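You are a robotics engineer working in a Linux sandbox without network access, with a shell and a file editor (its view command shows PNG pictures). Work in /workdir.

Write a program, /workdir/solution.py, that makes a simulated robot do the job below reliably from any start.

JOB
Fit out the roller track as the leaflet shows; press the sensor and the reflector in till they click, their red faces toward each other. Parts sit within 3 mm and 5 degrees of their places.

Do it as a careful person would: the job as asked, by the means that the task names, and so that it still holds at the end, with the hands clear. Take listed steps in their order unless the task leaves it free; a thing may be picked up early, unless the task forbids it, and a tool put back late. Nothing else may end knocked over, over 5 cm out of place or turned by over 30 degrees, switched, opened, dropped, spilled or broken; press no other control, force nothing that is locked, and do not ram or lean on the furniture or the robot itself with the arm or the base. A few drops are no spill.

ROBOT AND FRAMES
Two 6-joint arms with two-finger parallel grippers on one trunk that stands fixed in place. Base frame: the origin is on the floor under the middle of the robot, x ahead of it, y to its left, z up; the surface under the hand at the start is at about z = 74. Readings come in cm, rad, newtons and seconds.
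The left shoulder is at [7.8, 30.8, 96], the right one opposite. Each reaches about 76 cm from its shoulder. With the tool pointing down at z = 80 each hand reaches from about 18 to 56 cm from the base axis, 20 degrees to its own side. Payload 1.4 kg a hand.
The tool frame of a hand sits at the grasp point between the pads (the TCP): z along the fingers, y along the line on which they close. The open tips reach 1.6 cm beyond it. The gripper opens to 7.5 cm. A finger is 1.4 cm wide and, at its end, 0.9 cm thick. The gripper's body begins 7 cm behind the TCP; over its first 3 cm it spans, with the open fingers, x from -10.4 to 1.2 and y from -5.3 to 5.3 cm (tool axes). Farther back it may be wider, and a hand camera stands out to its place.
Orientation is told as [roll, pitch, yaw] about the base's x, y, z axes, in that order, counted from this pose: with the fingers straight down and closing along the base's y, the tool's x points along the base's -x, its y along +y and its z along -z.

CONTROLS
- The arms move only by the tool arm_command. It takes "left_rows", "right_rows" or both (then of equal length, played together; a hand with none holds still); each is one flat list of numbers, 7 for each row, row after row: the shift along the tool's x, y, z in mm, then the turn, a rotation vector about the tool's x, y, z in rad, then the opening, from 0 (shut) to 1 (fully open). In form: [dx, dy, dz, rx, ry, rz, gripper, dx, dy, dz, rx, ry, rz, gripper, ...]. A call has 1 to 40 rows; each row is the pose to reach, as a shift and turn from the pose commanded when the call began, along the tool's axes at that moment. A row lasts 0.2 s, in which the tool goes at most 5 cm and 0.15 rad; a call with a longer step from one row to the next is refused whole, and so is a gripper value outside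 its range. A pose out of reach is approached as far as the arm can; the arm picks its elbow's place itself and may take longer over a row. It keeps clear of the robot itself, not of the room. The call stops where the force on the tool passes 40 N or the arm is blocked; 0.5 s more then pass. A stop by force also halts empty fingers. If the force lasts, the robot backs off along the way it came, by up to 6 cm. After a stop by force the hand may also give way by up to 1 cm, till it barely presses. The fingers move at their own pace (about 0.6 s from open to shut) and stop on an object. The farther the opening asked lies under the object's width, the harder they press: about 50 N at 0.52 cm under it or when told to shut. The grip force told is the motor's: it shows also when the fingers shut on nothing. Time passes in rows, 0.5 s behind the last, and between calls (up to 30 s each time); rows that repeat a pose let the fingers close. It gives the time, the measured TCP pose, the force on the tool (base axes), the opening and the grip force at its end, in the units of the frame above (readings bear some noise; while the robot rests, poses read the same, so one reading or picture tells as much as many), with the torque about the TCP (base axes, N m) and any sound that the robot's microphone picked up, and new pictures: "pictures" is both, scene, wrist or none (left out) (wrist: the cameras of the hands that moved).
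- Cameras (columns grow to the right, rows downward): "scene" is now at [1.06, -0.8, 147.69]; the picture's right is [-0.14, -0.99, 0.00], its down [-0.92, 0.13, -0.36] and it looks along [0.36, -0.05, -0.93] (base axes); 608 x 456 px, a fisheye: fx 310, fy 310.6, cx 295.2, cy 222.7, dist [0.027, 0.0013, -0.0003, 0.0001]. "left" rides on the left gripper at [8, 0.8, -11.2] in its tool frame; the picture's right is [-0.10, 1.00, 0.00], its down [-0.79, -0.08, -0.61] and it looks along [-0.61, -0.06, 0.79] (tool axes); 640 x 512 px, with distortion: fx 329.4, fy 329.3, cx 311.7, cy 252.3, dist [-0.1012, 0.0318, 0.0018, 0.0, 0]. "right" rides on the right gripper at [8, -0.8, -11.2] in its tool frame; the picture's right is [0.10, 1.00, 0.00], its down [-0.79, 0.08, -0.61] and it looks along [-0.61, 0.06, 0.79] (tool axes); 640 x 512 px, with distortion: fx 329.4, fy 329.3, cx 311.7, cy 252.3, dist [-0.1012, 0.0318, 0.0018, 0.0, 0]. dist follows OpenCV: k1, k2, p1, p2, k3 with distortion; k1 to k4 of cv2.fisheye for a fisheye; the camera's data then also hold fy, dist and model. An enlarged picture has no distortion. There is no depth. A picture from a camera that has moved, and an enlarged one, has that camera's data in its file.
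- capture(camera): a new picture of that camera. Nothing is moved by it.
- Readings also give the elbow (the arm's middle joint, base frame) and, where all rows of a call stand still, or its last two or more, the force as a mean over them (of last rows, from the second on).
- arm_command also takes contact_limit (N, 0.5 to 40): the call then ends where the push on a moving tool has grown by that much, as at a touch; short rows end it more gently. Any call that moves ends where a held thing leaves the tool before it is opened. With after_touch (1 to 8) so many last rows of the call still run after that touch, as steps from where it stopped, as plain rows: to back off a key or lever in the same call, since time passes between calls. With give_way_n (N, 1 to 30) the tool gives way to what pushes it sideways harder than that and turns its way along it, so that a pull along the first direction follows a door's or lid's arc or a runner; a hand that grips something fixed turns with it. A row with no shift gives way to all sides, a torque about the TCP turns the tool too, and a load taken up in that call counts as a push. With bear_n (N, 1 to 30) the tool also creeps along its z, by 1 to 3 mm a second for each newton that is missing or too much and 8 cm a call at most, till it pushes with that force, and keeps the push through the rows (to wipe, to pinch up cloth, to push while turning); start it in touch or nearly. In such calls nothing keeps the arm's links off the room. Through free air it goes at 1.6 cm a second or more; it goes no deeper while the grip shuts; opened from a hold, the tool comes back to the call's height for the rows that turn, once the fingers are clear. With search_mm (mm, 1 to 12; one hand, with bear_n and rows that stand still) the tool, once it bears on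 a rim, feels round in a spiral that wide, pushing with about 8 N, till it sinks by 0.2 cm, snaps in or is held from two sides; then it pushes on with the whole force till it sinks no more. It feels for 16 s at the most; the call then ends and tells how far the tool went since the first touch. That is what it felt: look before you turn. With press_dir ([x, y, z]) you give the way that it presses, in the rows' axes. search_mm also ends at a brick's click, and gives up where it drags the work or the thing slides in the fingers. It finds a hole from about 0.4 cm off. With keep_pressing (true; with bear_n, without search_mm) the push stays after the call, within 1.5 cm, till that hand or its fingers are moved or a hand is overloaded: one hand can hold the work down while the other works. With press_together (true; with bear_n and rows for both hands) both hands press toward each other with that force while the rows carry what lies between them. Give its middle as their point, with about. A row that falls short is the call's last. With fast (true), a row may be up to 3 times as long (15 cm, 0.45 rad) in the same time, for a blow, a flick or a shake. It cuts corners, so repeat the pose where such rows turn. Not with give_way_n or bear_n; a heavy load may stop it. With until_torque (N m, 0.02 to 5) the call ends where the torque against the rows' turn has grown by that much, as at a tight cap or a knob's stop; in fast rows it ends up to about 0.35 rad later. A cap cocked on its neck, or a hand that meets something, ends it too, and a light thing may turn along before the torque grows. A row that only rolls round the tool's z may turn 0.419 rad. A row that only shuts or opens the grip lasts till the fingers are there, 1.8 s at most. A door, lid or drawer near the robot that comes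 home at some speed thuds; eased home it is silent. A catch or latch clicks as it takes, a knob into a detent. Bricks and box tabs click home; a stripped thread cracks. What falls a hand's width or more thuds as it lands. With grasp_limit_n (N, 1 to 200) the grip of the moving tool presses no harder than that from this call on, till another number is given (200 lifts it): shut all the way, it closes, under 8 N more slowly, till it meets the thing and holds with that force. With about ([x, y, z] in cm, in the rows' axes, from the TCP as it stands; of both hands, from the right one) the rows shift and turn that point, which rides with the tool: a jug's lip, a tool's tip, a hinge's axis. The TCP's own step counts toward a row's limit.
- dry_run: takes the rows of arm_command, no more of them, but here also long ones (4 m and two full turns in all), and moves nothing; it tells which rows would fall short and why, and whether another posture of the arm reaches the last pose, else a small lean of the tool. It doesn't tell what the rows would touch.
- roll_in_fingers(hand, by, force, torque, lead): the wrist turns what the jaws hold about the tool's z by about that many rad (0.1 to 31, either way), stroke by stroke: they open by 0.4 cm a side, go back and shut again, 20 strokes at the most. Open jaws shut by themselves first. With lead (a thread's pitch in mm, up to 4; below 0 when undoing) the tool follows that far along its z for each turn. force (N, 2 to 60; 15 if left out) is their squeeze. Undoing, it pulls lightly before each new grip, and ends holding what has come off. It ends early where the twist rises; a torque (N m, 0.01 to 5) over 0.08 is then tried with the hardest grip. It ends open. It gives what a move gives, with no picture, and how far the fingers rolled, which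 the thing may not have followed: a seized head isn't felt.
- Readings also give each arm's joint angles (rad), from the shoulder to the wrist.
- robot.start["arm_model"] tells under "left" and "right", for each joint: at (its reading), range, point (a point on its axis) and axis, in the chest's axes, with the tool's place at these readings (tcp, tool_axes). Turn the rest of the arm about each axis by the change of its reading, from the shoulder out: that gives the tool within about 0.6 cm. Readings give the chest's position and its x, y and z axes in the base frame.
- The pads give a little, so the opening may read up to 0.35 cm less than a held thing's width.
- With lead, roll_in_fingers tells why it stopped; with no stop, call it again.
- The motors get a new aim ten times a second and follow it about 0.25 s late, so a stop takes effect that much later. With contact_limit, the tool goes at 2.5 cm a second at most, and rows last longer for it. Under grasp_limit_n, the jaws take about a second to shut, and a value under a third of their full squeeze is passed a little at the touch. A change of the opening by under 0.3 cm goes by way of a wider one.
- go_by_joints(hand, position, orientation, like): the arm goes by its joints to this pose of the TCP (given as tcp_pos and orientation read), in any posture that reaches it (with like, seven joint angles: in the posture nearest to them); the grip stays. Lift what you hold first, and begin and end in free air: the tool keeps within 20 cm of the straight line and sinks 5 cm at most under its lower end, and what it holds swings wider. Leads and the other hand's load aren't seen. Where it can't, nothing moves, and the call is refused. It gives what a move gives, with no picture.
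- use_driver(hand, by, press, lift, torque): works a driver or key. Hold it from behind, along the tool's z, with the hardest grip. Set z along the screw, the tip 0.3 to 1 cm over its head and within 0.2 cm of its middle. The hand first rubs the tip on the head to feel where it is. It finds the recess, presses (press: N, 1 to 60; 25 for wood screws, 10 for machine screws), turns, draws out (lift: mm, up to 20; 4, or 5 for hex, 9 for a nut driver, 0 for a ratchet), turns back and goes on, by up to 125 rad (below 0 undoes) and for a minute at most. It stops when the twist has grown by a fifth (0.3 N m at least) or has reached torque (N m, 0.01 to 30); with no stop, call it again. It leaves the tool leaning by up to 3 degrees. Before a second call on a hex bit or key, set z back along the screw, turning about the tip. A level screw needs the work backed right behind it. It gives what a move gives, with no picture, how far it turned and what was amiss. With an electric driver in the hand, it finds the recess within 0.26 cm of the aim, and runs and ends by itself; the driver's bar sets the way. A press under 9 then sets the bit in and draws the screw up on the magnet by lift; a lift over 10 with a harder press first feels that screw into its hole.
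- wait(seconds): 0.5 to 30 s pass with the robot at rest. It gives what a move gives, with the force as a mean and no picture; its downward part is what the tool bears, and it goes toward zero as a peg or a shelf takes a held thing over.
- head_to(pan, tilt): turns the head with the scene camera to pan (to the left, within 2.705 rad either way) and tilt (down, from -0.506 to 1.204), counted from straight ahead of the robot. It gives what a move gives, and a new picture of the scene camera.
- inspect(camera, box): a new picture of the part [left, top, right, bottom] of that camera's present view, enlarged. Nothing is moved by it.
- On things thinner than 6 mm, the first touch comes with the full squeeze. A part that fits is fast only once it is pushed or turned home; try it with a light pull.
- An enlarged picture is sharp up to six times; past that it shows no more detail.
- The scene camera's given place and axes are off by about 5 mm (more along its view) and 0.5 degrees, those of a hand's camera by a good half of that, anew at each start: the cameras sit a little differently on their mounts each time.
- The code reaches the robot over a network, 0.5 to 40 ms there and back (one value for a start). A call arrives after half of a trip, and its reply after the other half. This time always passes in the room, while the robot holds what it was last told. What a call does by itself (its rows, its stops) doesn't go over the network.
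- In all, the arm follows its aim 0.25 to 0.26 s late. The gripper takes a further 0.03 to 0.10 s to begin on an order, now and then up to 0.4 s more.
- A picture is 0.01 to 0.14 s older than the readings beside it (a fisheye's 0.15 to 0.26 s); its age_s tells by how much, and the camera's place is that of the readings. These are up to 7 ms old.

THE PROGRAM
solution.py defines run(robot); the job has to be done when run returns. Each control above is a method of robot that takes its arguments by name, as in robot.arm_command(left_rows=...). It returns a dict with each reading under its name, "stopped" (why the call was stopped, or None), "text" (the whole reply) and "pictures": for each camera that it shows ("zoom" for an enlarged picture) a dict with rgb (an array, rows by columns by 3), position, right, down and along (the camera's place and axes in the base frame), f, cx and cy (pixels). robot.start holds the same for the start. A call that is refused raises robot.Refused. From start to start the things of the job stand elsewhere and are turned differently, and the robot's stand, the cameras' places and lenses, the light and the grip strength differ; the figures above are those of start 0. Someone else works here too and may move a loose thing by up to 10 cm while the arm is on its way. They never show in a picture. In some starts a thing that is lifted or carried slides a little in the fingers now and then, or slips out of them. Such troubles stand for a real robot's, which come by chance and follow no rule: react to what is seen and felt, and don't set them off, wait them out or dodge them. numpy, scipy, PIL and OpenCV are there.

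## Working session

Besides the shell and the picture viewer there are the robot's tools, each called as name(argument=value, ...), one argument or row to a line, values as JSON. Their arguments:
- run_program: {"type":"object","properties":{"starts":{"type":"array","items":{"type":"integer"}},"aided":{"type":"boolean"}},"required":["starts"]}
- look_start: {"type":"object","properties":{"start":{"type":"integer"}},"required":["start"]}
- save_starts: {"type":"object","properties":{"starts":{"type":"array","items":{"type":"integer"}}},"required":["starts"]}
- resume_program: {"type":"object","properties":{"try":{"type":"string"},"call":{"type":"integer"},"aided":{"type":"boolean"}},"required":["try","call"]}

Start 0 reads:
t: 0.0
left_tcp_pos: [28.49, 42.83, 98.12]
left_orientation: [0.014, -0.002, 0.003]
left_contact_force: [0.1, -0.4, 0.2]
left_wrist_torque: [-0.03, 0.0, -0.03]
left_width: 7.5
left_grip_force: 0.1
left_joint angles: [-0.44, 0.093, 0.0, 1.724, 1.318, 1.583, -0.436]
left_elbow: [9.94, 32.03, 122.21]
right_tcp_pos: [29.55, -15.34, 98.34]
right_orientation: [0.007, 0.002, 0.002]
right_contact_force: [-0.3, -0.8, 0.0]
right_wrist_torque: [-0.01, -0.01, -0.04]
right_width: 7.53
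right_grip_force: 0.1
right_joint angles: [0.48, 0.164, 0.0, 1.635, 1.34, 1.564, 0.476]
right_elbow: [11.57, -27.19, 122.11]
chest position: [0.01, 0.01, 96.02]
chest axes: [[1.0, 0.0004, 0.0], [-0.0004, 1.0, 0.0], [0.0, 0.0, 1.0]]
head pan, tilt: [-0.14, 1.201]
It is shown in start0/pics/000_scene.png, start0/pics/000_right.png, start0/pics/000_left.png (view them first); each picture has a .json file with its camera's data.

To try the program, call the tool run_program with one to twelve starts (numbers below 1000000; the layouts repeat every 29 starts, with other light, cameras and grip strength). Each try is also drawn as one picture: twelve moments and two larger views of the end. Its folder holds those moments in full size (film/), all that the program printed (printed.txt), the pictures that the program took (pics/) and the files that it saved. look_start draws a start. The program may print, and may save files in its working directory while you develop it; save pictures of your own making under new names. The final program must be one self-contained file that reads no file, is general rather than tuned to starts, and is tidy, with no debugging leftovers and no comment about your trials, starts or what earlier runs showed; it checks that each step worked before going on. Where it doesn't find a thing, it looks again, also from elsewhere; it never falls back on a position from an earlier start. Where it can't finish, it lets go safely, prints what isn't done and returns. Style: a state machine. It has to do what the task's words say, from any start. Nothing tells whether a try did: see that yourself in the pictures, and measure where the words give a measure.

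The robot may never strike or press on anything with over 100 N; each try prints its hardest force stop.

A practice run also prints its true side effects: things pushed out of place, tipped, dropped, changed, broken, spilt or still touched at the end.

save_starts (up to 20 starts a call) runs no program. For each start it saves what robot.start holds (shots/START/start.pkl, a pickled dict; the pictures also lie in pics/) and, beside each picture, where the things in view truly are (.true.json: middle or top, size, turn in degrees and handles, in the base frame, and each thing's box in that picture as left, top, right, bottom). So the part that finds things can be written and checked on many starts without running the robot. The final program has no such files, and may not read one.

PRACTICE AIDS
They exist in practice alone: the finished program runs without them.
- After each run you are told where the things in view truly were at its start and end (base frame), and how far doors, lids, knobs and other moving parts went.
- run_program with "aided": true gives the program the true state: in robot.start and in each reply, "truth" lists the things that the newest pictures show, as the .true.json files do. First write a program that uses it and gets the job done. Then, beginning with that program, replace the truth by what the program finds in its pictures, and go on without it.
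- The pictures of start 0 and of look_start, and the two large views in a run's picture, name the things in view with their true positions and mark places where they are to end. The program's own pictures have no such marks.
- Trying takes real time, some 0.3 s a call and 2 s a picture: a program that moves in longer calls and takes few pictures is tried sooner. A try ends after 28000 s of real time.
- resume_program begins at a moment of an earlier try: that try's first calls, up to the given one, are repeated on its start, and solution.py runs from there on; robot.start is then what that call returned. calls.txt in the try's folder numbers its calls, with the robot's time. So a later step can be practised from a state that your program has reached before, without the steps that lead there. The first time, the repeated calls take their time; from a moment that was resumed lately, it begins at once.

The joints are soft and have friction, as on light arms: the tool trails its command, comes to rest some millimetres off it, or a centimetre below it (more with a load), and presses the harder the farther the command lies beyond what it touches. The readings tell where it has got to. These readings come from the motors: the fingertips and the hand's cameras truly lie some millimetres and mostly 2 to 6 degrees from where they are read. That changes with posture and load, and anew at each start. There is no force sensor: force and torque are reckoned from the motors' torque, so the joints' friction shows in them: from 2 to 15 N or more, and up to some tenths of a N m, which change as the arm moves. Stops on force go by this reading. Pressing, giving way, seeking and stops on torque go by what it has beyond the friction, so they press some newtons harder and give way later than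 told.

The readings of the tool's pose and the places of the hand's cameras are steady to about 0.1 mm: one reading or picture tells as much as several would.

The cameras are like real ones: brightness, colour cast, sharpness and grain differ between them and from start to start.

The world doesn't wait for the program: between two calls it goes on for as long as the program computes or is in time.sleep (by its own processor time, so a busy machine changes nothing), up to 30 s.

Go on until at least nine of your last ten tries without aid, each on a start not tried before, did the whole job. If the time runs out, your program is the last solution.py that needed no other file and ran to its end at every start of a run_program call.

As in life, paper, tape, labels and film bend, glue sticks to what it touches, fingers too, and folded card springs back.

```bash
cd /workdir; ls -laR . | head -50; for f in start0/pics/*.json; do echo $f; cat $f; echo; done; nproc; free -g; python3 -c "import cv2, numpy, scipy; print(cv2.__version__, numpy.__version__, scipy.__version__)"
```

```text
.:
total 16
drwxr-xr-x  4 agent agent 4096 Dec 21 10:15 .
drwxr-xr-x 22 root  root  4096 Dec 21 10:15 ..
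drwxr-xr-x  2 agent agent 4096 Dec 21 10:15 pics
drwxr-xr-x  3 agent agent 4096 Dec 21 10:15 start0

./pics:
total 8
drwxr-xr-x 2 agent agent 4096 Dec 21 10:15 .
drwxr-xr-x 4 agent agent 4096 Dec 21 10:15 ..

./start0:
total 12
drwxr-xr-x 3 agent agent 4096 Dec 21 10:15 .
drwxr-xr-x 4 agent agent 4096 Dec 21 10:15 ..
drwxr-xr-x 2 agent agent 4096 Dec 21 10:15 pics

./start0/pics:
total 1172
drwxr-xr-x 2 agent agent   4096 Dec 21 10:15 .
drwxr-xr-x 3 agent agent   4096 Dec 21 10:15 ..
-rw-r--r-- 1 agent agent    271 Jan  1  1970 000_left.json
-rw-r--r-- 1 agent agent 396999 Jan  1  1970 000_left.png
-rw-r--r-- 1 agent agent    269 Jan  1  1970 000_right.json
-rw-r--r-- 1 agent agent 415403 Jan  1  1970 000_right.png
-rw-r--r-- 1 agent agent    268 Jan  1  1970 000_scene.json
-rw-r--r-- 1 agent agent 362554 Jan  1  1970 000_scene.png
start0/pics/000_left.json
{"position": [20.45, 43.55, 109.22], "right": [0.0945, 0.9954, 0.0133], "down": [0.7857, -0.0827, 0.6131], "along": [0.6114, -0.0474, -0.7899], "f": 329.4, "cx": 311.7, "cy": 252.3, "fy": 329.3, "dist": [-0.1012, 0.0318, 0.0018, 0.0, 0], "model": "radial", "age_s": 0.11}
start0/pics/000_right.json
{"position": [21.57, -16.14, 109.4], "right": [-0.1001, 0.995, 0.0071], "down": [0.7875, 0.0749, 0.6118], "along": [0.6082, 0.0669, -0.791], "f": 329.4, "cx": 311.7, "cy": 252.3, "fy": 329.3, "dist": [-0.1012, 0.0318, 0.0018, 0.0, 0], "model": "radial", "age_s": 0.084}
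start0/pics/000_scene.json
{"position": [1.06, -0.8, 147.69], "right": [-0.1388, -0.9903, 0.0], "down": [-0.923, 0.1294, -0.3624], "along": [0.3588, -0.0503, -0.932], "f": 310.0, "cx": 295.2, "cy": 222.7, "fy": 310.6, "dist": [0.027, 0.0013, -0.0003, 0.0001], "model": "fisheye", "age_s": 0.225}
2
               total        used        free      shared  buff/cache   available
Mem:               3           0           3           0           0           3
Swap:              0           0           0
4.12.0 2.3.5 1.16.1
```

View /workdir/start0/pics/000_scene.png

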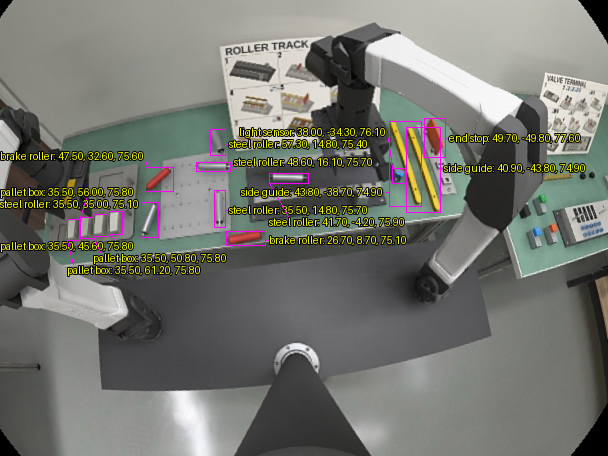

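View /workdir/start0/pics/000_right.png

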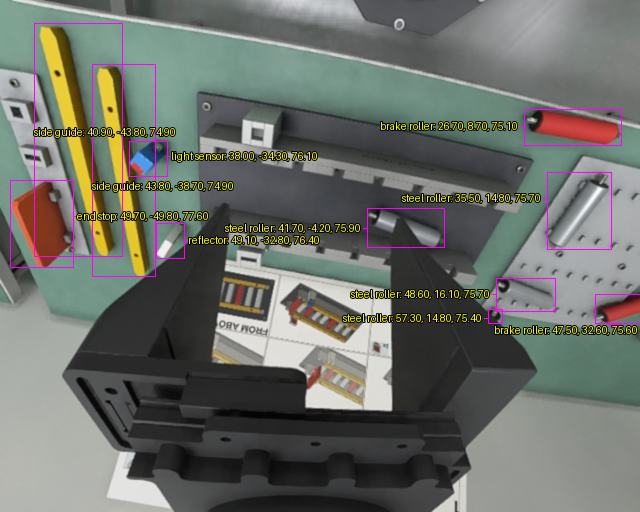

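View /workdir/start0/pics/000_left.png

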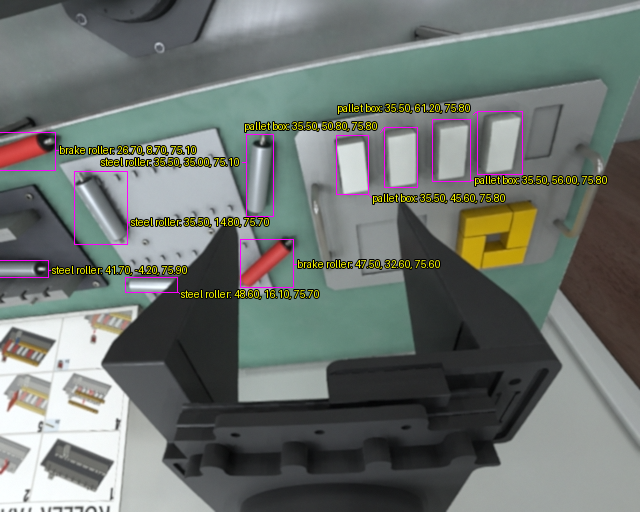

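save_starts(
  starts=[0,1,2,3,4,5,6,7,8,9,10,11,12,13,14],
)

```text
shots/0: start.pkl, pics/000_scene.true.json, pics/000_right.true.json, pics/000_left.true.json
shots/1: start.pkl, pics/000_scene.true.json, pics/000_right.true.json, pics/000_left.true.json
shots/2: start.pkl, pics/000_scene.true.json, pics/000_right.true.json, pics/000_left.true.json
shots/3: start.pkl, pics/000_scene.true.json, pics/000_right.true.json, pics/000_left.true.json
shots/4: start.pkl, pics/000_scene.true.json, pics/000_right.true.json, pics/000_left.true.json
shots/5: start.pkl, pics/000_scene.true.json, pics/000_right.true.json, pics/000_left.true.json
shots/6: start.pkl, pics/000_scene.true.json, pics/000_right.true.json, pics/000_left.true.json
shots/7: start.pkl, pics/000_scene.true.json, pics/000_right.true.json, pics/000_left.true.json
shots/8: start.pkl, pics/000_scene.true.json, pics/000_right.true.json, pics/000_left.true.json
shots/9: start.pkl, pics/000_scene.true.json, pics/000_right.true.json, pics/000_left.true.json
shots/10: start.pkl, pics/000_scene.true.json, pics/000_right.true.json, pics/000_left.true.json
shots/11: start.pkl, pics/000_scene.true.json, pics/000_right.true.json, pics/000_left.true.json
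shots/12: start.pkl, pics/000_scene.true.json, pics/000_right.true.json, pics/000_left.true.json
shots/13: start.pkl, pics/000_scene.true.json, pics/000_right.true.json, pics/000_left.true.json
shots/14: start.pkl, pics/000_scene.true.json, pics/000_right.true.json, pics/000_left.true.json
```

look_start(
  start=1,
)

```text
t: 0.0
left_tcp_pos: [21.73, 50.89, 98.27]
left_orientation: [0.012, 0.0, 0.004]
left_contact_force: [0.2, -0.2, 0.0]
left_wrist_torque: [0.07, 0.03, -0.01]
left_width: 7.5
left_grip_force: 0.1
left_joint angles: [-0.799, 0.059, 0.0, 1.752, 1.319, 1.58, -0.796]
left_elbow: [8.22, 32.42, 122.32]
right_tcp_pos: [29.7, -40.91, 98.13]
right_orientation: [-0.011, -0.004, -0.001]
right_contact_force: [0.5, -0.1, 0.0]
right_wrist_torque: [0.01, 0.0, -0.03]
right_width: 7.49
right_grip_force: 0.0
right_joint angles: [-0.367, 0.105, 0.0, 1.71, 1.319, 1.58, -0.363]
right_elbow: [10.46, -31.82, 122.58]
chest position: [0.02, 0.0, 95.98]
chest axes: [[1.0, 0.0004, 0.0], [-0.0004, 1.0, 0.0], [0.0, 0.0, 1.0]]
head pan, tilt: [-0.124, 0.764]
pictures: runs/002_start1/pics/000_scene.png, runs/002_start1/pics/000_right.png, runs/002_start1/pics/000_left.png
```

```bash
cd /workdir; ls shots/0 shots/0/pics; cat shots/0/pics/000_scene.true.json; echo; python3 -c "
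import pickle
d=pickle.load(open('shots/0/start.pkl','rb'))
for k,v in d.items():
    if k!='pictures': print(k, ':', v)
for k,v in d['pictures'].items():
    print(k,{a:(b if a!='rgb' else b.shape) for a,b in v.items()})
"
```

```text
shots/0:
pics
start.pkl

shots/0/pics:
000_left.json
000_left.png
000_left.true.json
000_right.json
000_right.png
000_right.true.json
000_scene.json
000_scene.png
000_scene.true.json
{"time_s": 0.0, "things": [{"name": "steel roller", "centre": [35.5, 14.8, 75.7], "size": [2.2, 10.2, 2.2], "yaw": -90.0, "tilt": 0, "foot_top_z": [74.6, 76.8], "box": [214, 190, 225, 227]}, {"name": "steel roller", "centre": [35.5, 35.0, 75.1], "size": [2.2, 10.2, 2.2], "yaw": -111.0, "tilt": 0, "foot_top_z": [74.0, 76.2], "box": [141, 202, 158, 237]}, {"name": "brake roller", "centre": [47.5, 32.6, 75.6], "size": [2.2, 10.2, 2.2], "yaw": 32.0, "tilt": 9, "foot_top_z": [73.8, 77.4], "box": [145, 167, 173, 191]}, {"name": "steel roller", "centre": [41.7, -4.2, 75.9], "size": [2.2, 10.2, 2.2], "yaw": 169.0, "tilt": 0, "foot_top_z": [74.8, 77.0], "box": [269, 173, 308, 183]}, {"name": "steel roller", "centre": [57.3, 14.8, 75.4], "size": [2.2, 10.2, 2.2], "yaw": -73.0, "tilt": 5, "foot_top_z": [73.9, 76.9], "box": [210, 129, 225, 155]}, {"name": "brake roller", "centre": [26.7, 8.7, 75.1], "size": [2.2, 10.2, 2.2], "yaw": 4.0, "tilt": 0, "foot_top_z": [74.0, 76.2], "box": [226, 231, 265, 245]}, {"name": "steel roller", "centre": [48.6, 16.1, 75.7], "size": [2.2, 10.2, 2.2], "yaw": -11.0, "tilt": 112, "foot_top_z": [74.3, 77.1], "box": [196, 162, 230, 171]}, {"name": "side guide", "centre": [43.8, -38.7, 74.9], "size": [28.0, 1.6, 1.8], "yaw": 0.0, "tilt": 0, "foot_top_z": [74.0, 75.8], "box": [389, 121, 421, 206]}, {"name": "side guide", "centre": [40.9, -43.8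, 74.9], "size": [28.0, 1.6, 1.8], "yaw": 0.0, "tilt": 0, "foot_top_z": [74.0, 75.8], "box": [406, 127, 440, 212]}, {"name": "end stop", "centre": [49.7, -49.8, 77.6], "size": [0.8, 10.2, 6.0], "yaw": -90.0, "tilt": 0, "foot_top_z": [74.6, 80.6], "box": [424, 118, 445, 157]}, {"name": "light sensor", "centre": [38.0, -34.3, 76.1], "size": [2.0, 2.9, 4.3], "yaw": -129.0, "tilt": 0, "foot_top_z": [74.0, 78.3], "box": [392, 168, 405, 183]}, {"name": "reflector", "centre": [49.1, -32.8, 76.4], "size": [3.0, 1.1, 4.9], "yaw": 150.0, "tilt": 0, "foot_top_z": [74.0, 78.9]}, {"name": "pallet box", "centre": [35.5, 45.6, 75.8], "size": [2.8, 5.6, 2.2], "yaw": -90.0, "tilt": 0, "foot_top_z": [74.7, 76.9], "box": [109, 211, 122, 234]}, {"name": "pallet box", "centre": [35.5, 50.8, 75.8], "size": [2.8, 5.6, 2.2], "yaw": -90.0, "tilt": 0, "foot_top_z": [74.7, 76.9], "box": [93, 214, 107, 236]}, {"name": "pallet box", "centre": [35.5, 56.0, 75.8], "size": [2.8, 5.6, 2.2], "yaw": -90.0, "tilt": 0, "foot_top_z": [74.7, 76.9], "box": [80, 217, 93, 238]}, {"name": "pallet box", "centre": [35.5, 61.2, 75.8], "size": [2.8, 5.6, 2.2], "yaw": -90.0, "tilt": 0, "foot_top_z": [74.7, 76.9], "box": [67, 219, 79, 240]}]}
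stopped : None
text : t: 0.0
left_tcp_pos: [28.49, 42.83, 98.12]
left_orientation: [0.014, -0.002, 0.003]
left_contact_force: [0.1, -0.4, 0.2]
left_wrist_torque: [-0.03, 0.0, -0.03]
left_width: 7.5
left_grip_force: 0.1
left_joint angles: [-0.44, 0.093, 0.0, 1.724, 1.318, 1.583, -0.436]
left_elbow: [9.94, 32.03, 122.21]
right_tcp_pos: [29.55, -15.34, 98.34]
right_orientation: [0.007, 0.002, 0.002]
right_contact_force: [-0.3, -0.8, 0.0]
right_wrist_torque: [-0.01, -0.01, -0.04]
right_width: 7.53
right_grip_force: 0.1
right_joint angles: [0.48, 0.164, 0.0, 1.635, 1.34, 1.564, 0.476]
right_elbow: [11.57, -27.19, 122.11]
chest position: [0.01, 0.01, 96.02]
chest axes: [[1.0, 0.0004, 0.0], [-0.0004, 1.0, 0.0], [0.0, 0.0, 1.0]]
head pan, tilt: [-0.14, 1.201]
t : 0.0
left_tcp_pos : [28.49, 42.83, 98.12]
left_orientation : [0.014, -0.002, 0.003]
left_contact_force : [0.1, -0.4, 0.2]
left_wrist_torque : [-0.03, 0.0, -0.03]
left_width : 7.5
left_grip_force : 0.1
left_joint angles : [-0.44, 0.093, 0.0, 1.724, 1.318, 1.583, -0.436]
left_elbow : [9.94, 32.03, 122.21]
right_tcp_pos : [29.55, -15.34, 98.34]
right_orientation : [0.007, 0.002, 0.002]
right_contact_force : [-0.3, -0.8, 0.0]
right_wrist_torque : [-0.01, -0.01, -0.04]
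right_width : 7.53
right_grip_force : 0.1
right_joint angles : [0.48, 0.164, 0.0, 1.635, 1.34, 1.564, 0.476]
right_elbow : [11.57, -27.19, 122.11]
chest position : [0.01, 0.01, 96.02]
chest axes : [[1.0, 0.0004, 0.0], [-0.0004, 1.0, 0.0], [0.0, 0.0, 1.0]]
head pan, tilt : [-0.14, 1.201]
arm_model : {'left': {'at': [-0.4393, 0.0918, 0.0, 1.72439, 1.31807, 1.58214, -0.43668], 'range': [[-2.58309, 3.01942], [-1.53589, 2.05949], [0.0, 0.0], [0.03491, 3.05433], [-1.53589, 1.53589], [0.03491, 3.10669], [-2.05949, 2.05949]], 'point': [[6.0, 30.0, -4.09], [7.81, 30.85, 0.0], [7.81, 30.85, 0.0], [10.0, 31.88, 26.29], [32.83, 42.6, 26.16], [36.45, 44.31, 18.79], [32.89, 42.68, 15.23]], 'axis': [[0.0, 0.0, -1.0], [-0.4253, 0.9051, 0.0], [0.0, 0.0, 0.0], [-0.4253, 0.9051, 0.0], [-0.4253, 0.9051, 0.0], [0.905, 0.4253, 0.0074], [-0.0018, -0.0134, 0.9999]], 'slides': [False, False, False, False, False, False, False], 'tcp': [28.51, 42.84, 2.12], 'tool_axes': [[-1.0, -0.0026, -0.0019], [-0.0027, 0.9999, 0.0134], [0.0018, 0.0134, -0.9999]]}, 'right': {'at': [0.47927, 0.16319, 0.0, 1.6359, 1.34041, 1.56399, 0.477], 'range': [[-2.58309, 3.01942], [-1.53589, 2.05949], [0.0, 0.0], [0.03491, 3.05433], [-1.53589, 1.53589], [0.03491, 3.10669], [-2.05949, 2.05949]], 'point': [[6.0, -30.0, -4.09], [7.77, -29.08, 0.0], [7.77, -29.08, 0.0], [11.58, -27.1, 26.05], [33.96, -15.47, 26.35], [37.48, -13.64, 18.96], [33.97, -15.44, 15.42]], 'axis': [[0.0, 0.0, 1.0], [-0.4611, 0.8874, 0.0], [0.0, 0.0, 0.0], [-0.4611, 0.8874, 0.0], [-0.4611, 0.8874, 0.0], [-0.8874, -0.4611, -0.002], [-0.0014, 0.007, -1.0]], 'slides': [False, False, False, False, False, False, False], 'tcp': [29.55, -15.36, 2.33], 'tool_axes': [[-1.0, -0.0021, 0.0014], [-0.0021, 1.0, 0.007], [-0.0014, 0.007, -1.0]]}}
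scene {'position': array([  1.06,  -0.8 , 147.69]), 'right': array([-0.1388, -0.9903,  0.    ]), 'down': array([-0.923 ,  0.1294, -0.3624]), 'along': array([ 0.3588, -0.0503, -0.932 ]), 'f': 310.0, 'cx': 295.2, 'cy': 222.7, 'fy': 310.6, 'dist': array([ 0.027 ,  0.0013, -0.0003,  0.0001]), 'model': 'fisheye', 'age_s': 0.225, 'rgb': (456, 608, 3)}
right {'position': array([ 21.57, -16.14, 109.4 ]), 'right': array([-0.1001,  0.995 ,  0.0071]), 'down': array([0.7875, 0.0749, 0.6118]), 'along': array([ 0.6082,  0.0669, -0.791 ]), 'f': 329.4, 'cx': 311.7, 'cy': 252.3, 'fy': 329.3, 'dist': array([-0.1012,  0.0318,  0.0018,  0.    ,  0.    ]), 'model': 'radial', 'age_s': 0.084, 'rgb': (512, 640, 3)}
left {'position': array([ 20.45,  43.55, 109.22]), 'right': array([0.0945, 0.9954, 0.0133]), 'down': array([ 0.7857, -0.0827,  0.6131]), 'along': array([ 0.6114, -0.0474, -0.7899]), 'f': 329.4, 'cx': 311.7, 'cy': 252.3, 'fy': 329.3, 'dist': array([-0.1012,  0.0318,  0.0018,  0.    ,  0.    ]), 'model': 'radial', 'age_s': 0.11, 'rgb': (512, 640, 3)}
```

View /workdir/runs/002_start1/pics/000_scene.png

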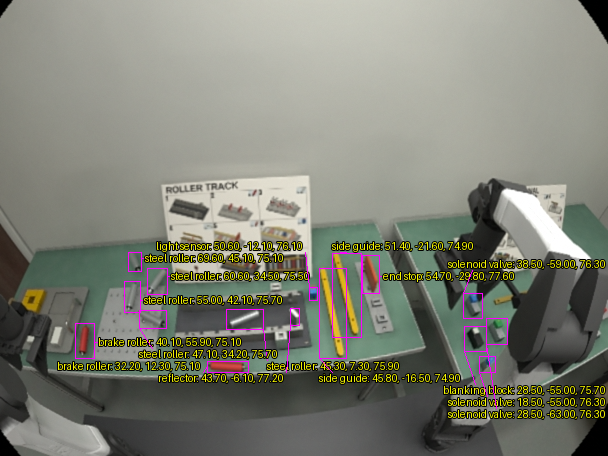

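```bash
cd /workdir; cat > solution.py <<'EOF'
import numpy as np
def run(robot):
    r = robot.head_to(pan=0.1, tilt=0.8)
    print(r['text'])
    r = robot.inspect(camera='scene', box=[220,140,400,280])
    print(r['text'])
    print({k:(v if k!='rgb' else v.shape) for k,v in r['pictures']['zoom'].items()})
    print([a for a in dir(robot) if not a.startswith('_')])
EOF
python3 - <<'EOF'
from PIL import Image
import glob
ims=[Image.open(f'/workdir/shots/{i}/pics/000_scene.png') for i in range(15)]
W,H=ims[0].size
for k in range(3):
    sh=Image.new('RGB',(W*3,H*2))
    for j,im in enumerate(ims[k*6:k*6+6]):
        sh.paste(im,((j%3)*W,(j//3)*H))
    sh.save(f'/workdir/pics/sheet{k}.png')
EOF
```

```text
(no output)
```

run_program(
  starts=[1],
  aided=true,
)

```text
start 1: the program ran to its end; ended at 1 s after 2 calls; force stops 0; side effects: none; picture: runs/003_start1/film.png
truly, at the start (base frame, cm): steel roller middle [45.3, 7.3, 75.9], turned -160.0 degrees; steel roller middle [60.6, 34.5, 75.5], turned -110.0 degrees; brake roller middle [40.1, 55.9, 75.1], turned 97.0 degrees; steel roller middle [47.1, 34.2, 75.7], turned -28.0 degrees; steel roller middle [69.6, 45.1, 75.1], turned 122.0 degrees; brake roller middle [32.2, 12.3, 75.1], turned -7.0 degrees; steel roller middle [55.0, 42.1, 75.7], turned 89.0 degrees; side guide middle [45.8, -16.5, 74.9], turned 0.0 degrees; side guide middle [51.4, -21.6, 74.9], turned 0.0 degrees; end stop middle [54.7, -29.8, 77.6], turned -90.0 degrees; light sensor middle [50.6, -12.1, 76.1], turned -94.0 degrees; reflector middle [43.7, -6.1, 77.2], turned 30.0 degrees; blanking block middle [28.5, -55.0, 75.7], turned -90.0 degrees; solenoid valve middle [18.5, -55.0, 76.3], turned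 -90.0 degrees; solenoid valve middle [38.5, -59.0, 76.3], turned -90.0 degrees; solenoid valve middle [28.5, -63.0, 76.3], turned -90.0 degrees
truly, at the end (base frame, cm): steel roller middle [45.3, 7.3, 75.9], turned -160.0 degrees; steel roller middle [60.6, 34.5, 75.5], turned -110.0 degrees; brake roller middle [40.1, 55.9, 75.1], turned 97.0 degrees; steel roller middle [47.1, 34.2, 75.7], turned -28.0 degrees; steel roller middle [69.6, 45.1, 75.1], turned 122.0 degrees; brake roller middle [32.2, 12.3, 75.1], turned -7.0 degrees; steel roller middle [55.0, 42.1, 75.7], turned 89.0 degrees; side guide middle [45.8, -16.5, 74.9], turned 0.0 degrees; side guide middle [51.4, -21.6, 74.9], turned 0.0 degrees; end stop middle [54.7, -29.8, 77.6], turned -90.0 degrees; light sensor middle [50.6, -12.1, 76.1], turned -94.0 degrees; reflector middle [43.7, -6.1, 77.2], turned 30.0 degrees; blanking block middle [28.5, -55.0, 75.7], turned -90.0 degrees; solenoid valve middle [18.5, -55.0, 76.3], turned -90.0 degrees; solenoid valve middle [38.5, -59.0, 76.3], turned -90.0 degrees; solenoid valve middle [28.5, -63.0, 76.3], turned -90.0 degrees
t: 1.2
left_tcp_pos: [21.76, 50.88, 98.27]
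left_orientation: [0.012, 0.0, 0.002]
left_contact_force: [0.2, -0.3, -0.3]
left_wrist_torque: [0.01, 0.0, -0.02]
left_width: 7.5
left_grip_force: 0.1
left_joint angles: [-0.798, 0.059, 0.0, 1.752, 1.319, 1.58, -0.796]
left_elbow: [8.22, 32.42, 122.32]
right_tcp_pos: [29.69, -40.92, 98.13]
right_orientation: [-0.011, -0.004, -0.003]
right_contact_force: [-0.1, -0.1, 0.1]
right_wrist_torque: [0.01, 0.03, 0.04]
right_width: 7.49
right_grip_force: 0.1
right_joint angles: [-0.367, 0.105, 0.0, 1.71, 1.319, 1.58, -0.363]
right_elbow: [10.46, -31.82, 122.58]
chest position: [0.02, 0.0, 95.98]
chest axes: [[1.0, 0.0, 0.0], [0.0, 1.0, 0.0], [0.0, 0.0, 1.0]]
head pan, tilt: [0.101, 0.798]
3.21 times; it has an f, cx and cy of its own
{'position': array([  3.68,   0.84, 150.55]), 'right': array([ 0.1006, -0.9949,  0.    ]), 'down': array([-0.7126, -0.0721, -0.6978]), 'along': array([ 0.6943,  0.0702, -0.7163]), 'f': 995.5, 'cx': 251.1, 'cy': 348.1, 'age_s': 0.23, 'rgb': (608, 608, 3)}
['Refused', 'start']
```

View /workdir/pics/sheet0.png

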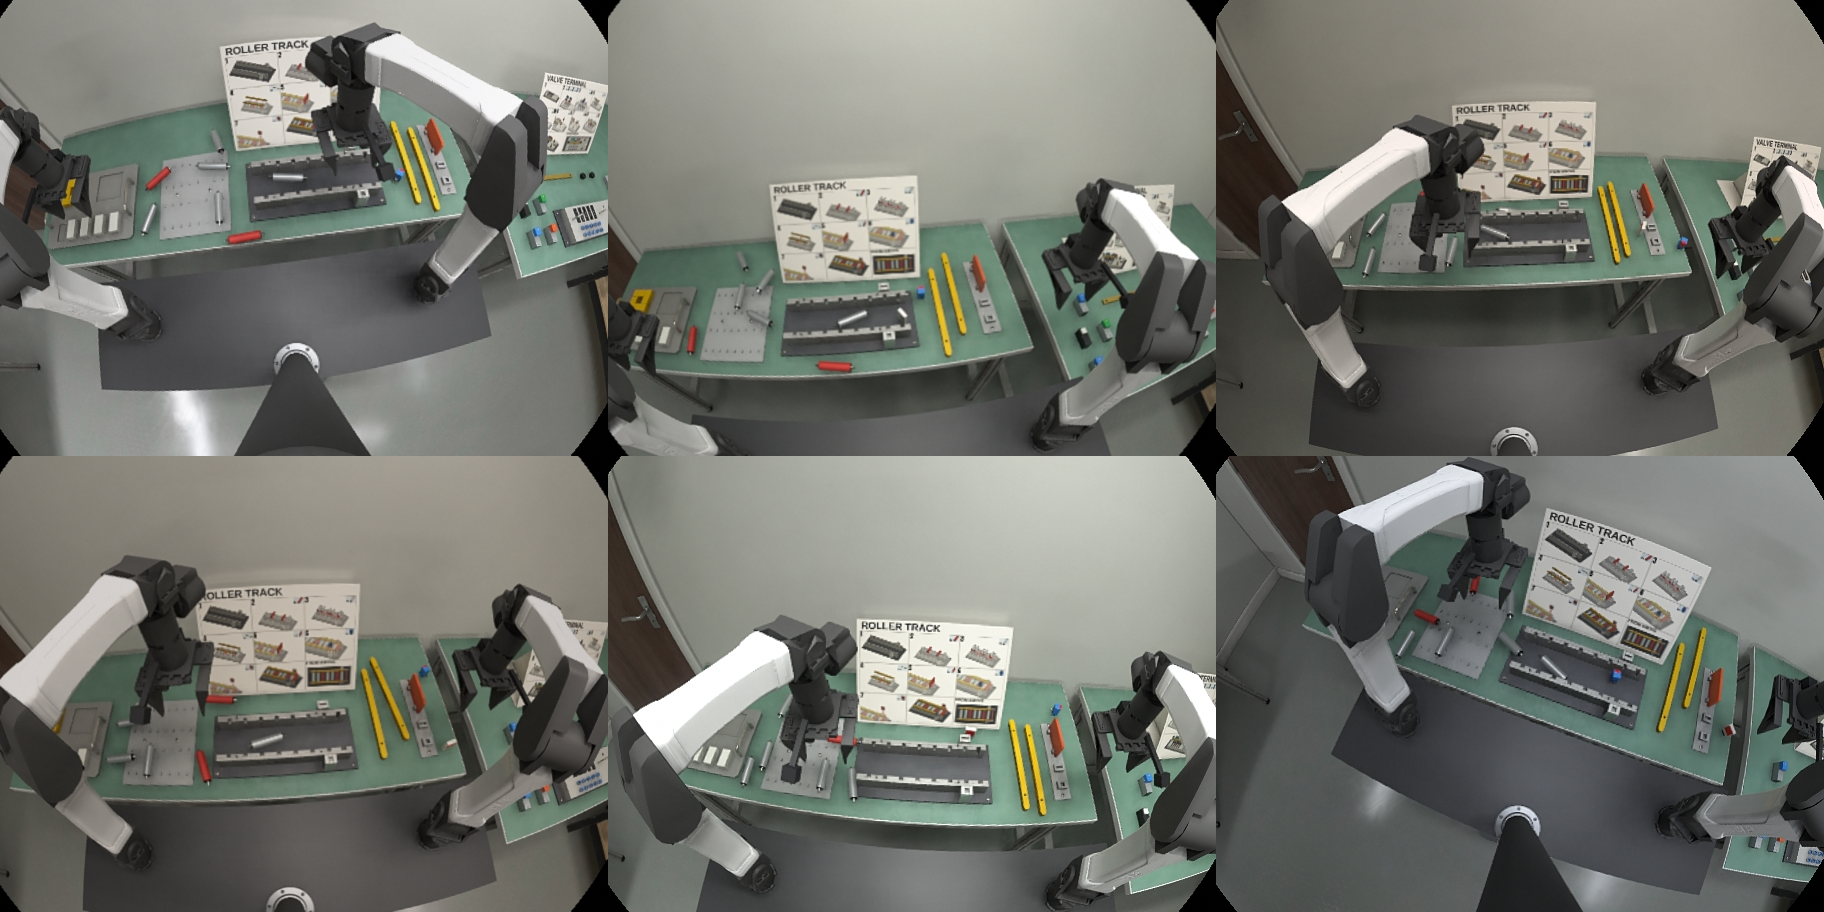

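```bash
cd /workdir; ls -R runs/003_start1; cat runs/003_start1/calls.txt
```

```text
runs/003_start1:
calls.txt
film
film.png
pics
printed.txt
solution.py

runs/003_start1/film:
00_0s.png
01_0s.png
02_0s.png
03_1s.png
04_1s.png
05_1s.png
06_1s.png
07_1s.png
08_1s.png
09_1s.png
10_1s.png
11_1s.png

runs/003_start1/pics:
000_left.json
000_left.png
000_right.json
000_right.png
000_scene.json
000_scene.png
001_scene.json
001_scene.png
002_zoom.json
002_zoom.png
1 1.2 s head_to
2 1.2 s inspect
```

View /workdir/runs/003_start1/film.png

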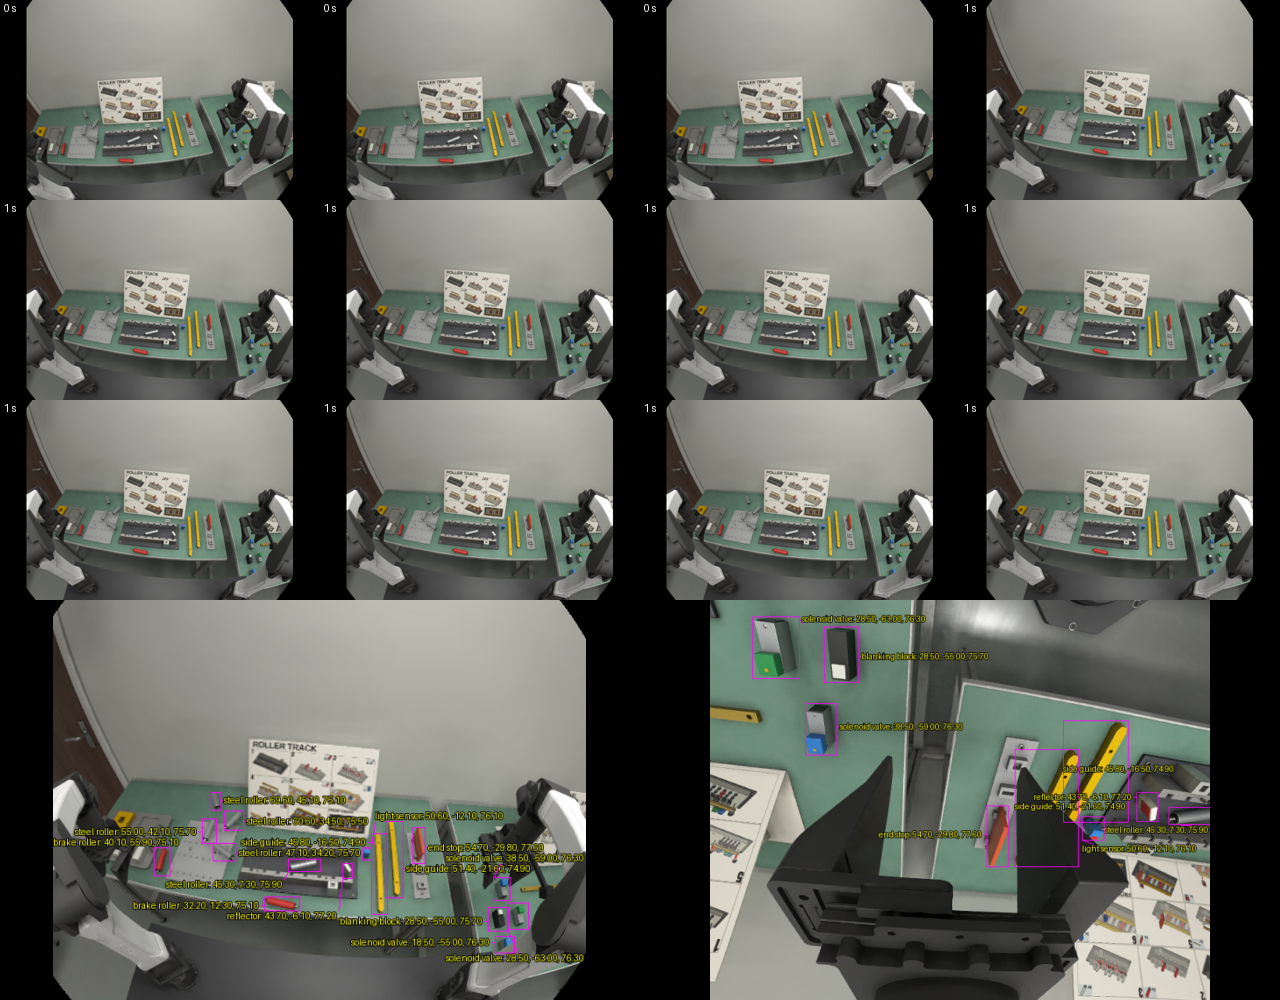

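View /workdir/runs/003_start1/pics/002_zoom.png

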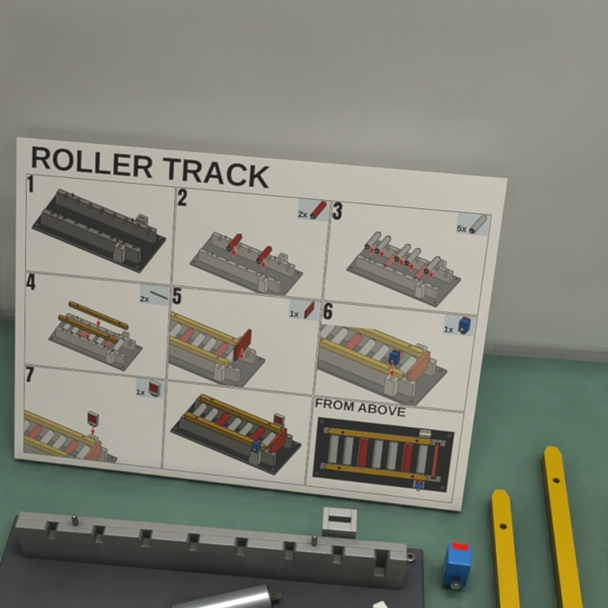

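View /workdir/runs/003_start1/pics/001_scene.png

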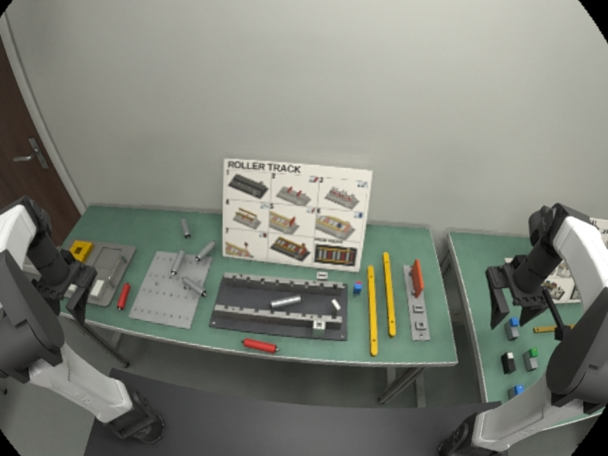

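```bash
cd /workdir; cat > solution.py <<'EOF'
import numpy as np
def run(robot):
    r = robot.head_to(pan=0.1, tilt=0.8)
    for (cx,cy,h) in [(260,195,38),(335,195,38),(260,240,38),(335,240,38),(335,255,25),(245,305,45),(325,305,45),(410,300,45),(175,280,45),(358,289,20),(335,305,20),(320,325,20),(322,275,20),(418,280,25),(420,320,25)]:
        r = robot.inspect(camera='scene', box=[cx-h,cy-h,cx+h,cy+h])
        print(r['text'])
EOF
```

```text
(no output)
```

run_program(
  starts=[1],
)

```text
start 1: the program ran to its end; ended at 2 s after 16 calls; force stops 0; side effects: none; picture: runs/004_start1/film.png
truly, at the start (base frame, cm): steel roller middle [45.3, 7.3, 75.9], turned -160.0 degrees; steel roller middle [60.6, 34.5, 75.5], turned -110.0 degrees; brake roller middle [40.1, 55.9, 75.1], turned 97.0 degrees; steel roller middle [47.1, 34.2, 75.7], turned -28.0 degrees; steel roller middle [69.6, 45.1, 75.1], turned 122.0 degrees; brake roller middle [32.2, 12.3, 75.1], turned -7.0 degrees; steel roller middle [55.0, 42.1, 75.7], turned 89.0 degrees; side guide middle [45.8, -16.5, 74.9], turned 0.0 degrees; side guide middle [51.4, -21.6, 74.9], turned 0.0 degrees; end stop middle [54.7, -29.8, 77.6], turned -90.0 degrees; light sensor middle [50.6, -12.1, 76.1], turned -94.0 degrees; reflector middle [43.7, -6.1, 77.2], turned 30.0 degrees; blanking block middle [28.5, -55.0, 75.7], turned -90.0 degrees; solenoid valve middle [18.5, -55.0, 76.3], turned -90.0 degrees; solenoid valve middle [38.5, -59.0, 76.3], turned -90.0 degrees; solenoid valve middle [28.5, -63.0, 76.3], turned -90.0 degrees
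truly, at the end (base frame, cm): steel roller middle [45.3, 7.3, 75.9], turned -160.0 degrees; steel roller middle [60.6, 34.5, 75.5], turned -110.0 degrees; brake roller middle [40.1, 55.9, 75.1], turned 97.0 degrees; steel roller middle [47.1, 34.2, 75.7], turned -28.0 degrees; steel roller middle [69.6, 45.1, 75.1], turned 122.0 degrees; brake roller middle [32.2, 12.3, 75.1], turned -7.0 degrees; steel roller middle [55.0, 42.1, 75.7], turned 89.0 degrees; side guide middle [45.8, -16.5, 74.9], turned 0.0 degrees; side guide middle [51.4, -21.6, 74.9], turned 0.0 degrees; end stop middle [54.7, -29.8, 77.6], turned -90.0 degrees; light sensor middle [50.6, -12.1, 76.1], turned -94.0 degrees; reflector middle [43.7, -6.1, 77.2], turned 30.0 degrees; blanking block middle [28.5, -55.0, 75.7], turned -90.0 degrees; solenoid valve middle [18.5, -55.0, 76.3], turned -90.0 degrees; solenoid valve middle [38.5, -59.0, 76.3], turned -90.0 degrees; solenoid valve middle [28.5, -63.0, 76.3], turned -90.0 degrees
7.32 times; it has an f, cx and cy of its own
7.32 times; it has an f, cx and cy of its own
7.32 times; it has an f, cx and cy of its own
7.32 times; it has an f, cx and cy of its own
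7.32 times; it has an f, cx and cy of its own
6.03 times; it has an f, cx and cy of its own
6.13 times; it has an f, cx and cy of its own
5.39 times; it has an f, cx and cy of its own
5.45 times; it has an f, cx and cy of its own
7.32 times; it has an f, cx and cy of its own
7.32 times; it has an f, cx and cy of its own
7.32 times; it has an f, cx and cy of its own
7.32 times; it has an f, cx and cy of its own
7.32 times; it has an f, cx and cy of its own
7.32 times; it has an f, cx and cy of its own
```

```bash
cd /workdir; mkdir -p tools; cat > tools/sheet.py <<'EOF'
import sys
from PIL import Image
out=sys.argv[1]; cols=int(sys.argv[2]); fs=sys.argv[3:]
ims=[Image.open(f).convert('RGB') for f in fs]
W=max(i.size[0] for i in ims);H=max(i.size[1] for i in ims)
rows=(len(ims)+cols-1)//cols
sh=Image.new('RGB',(W*cols,H*rows))
for j,im in enumerate(ims): sh.paste(im,((j%cols)*W,(j//cols)*H))
sh.save(out)
EOF
p=runs/004_start1/pics; python3 tools/sheet.py pics/a.png 3 $p/00[2-7]_zoom.png; python3 tools/sheet.py pics/b.png 3 $p/00[89]_zoom.png $p/01*_zoom.png
```

```text
(no output)
```

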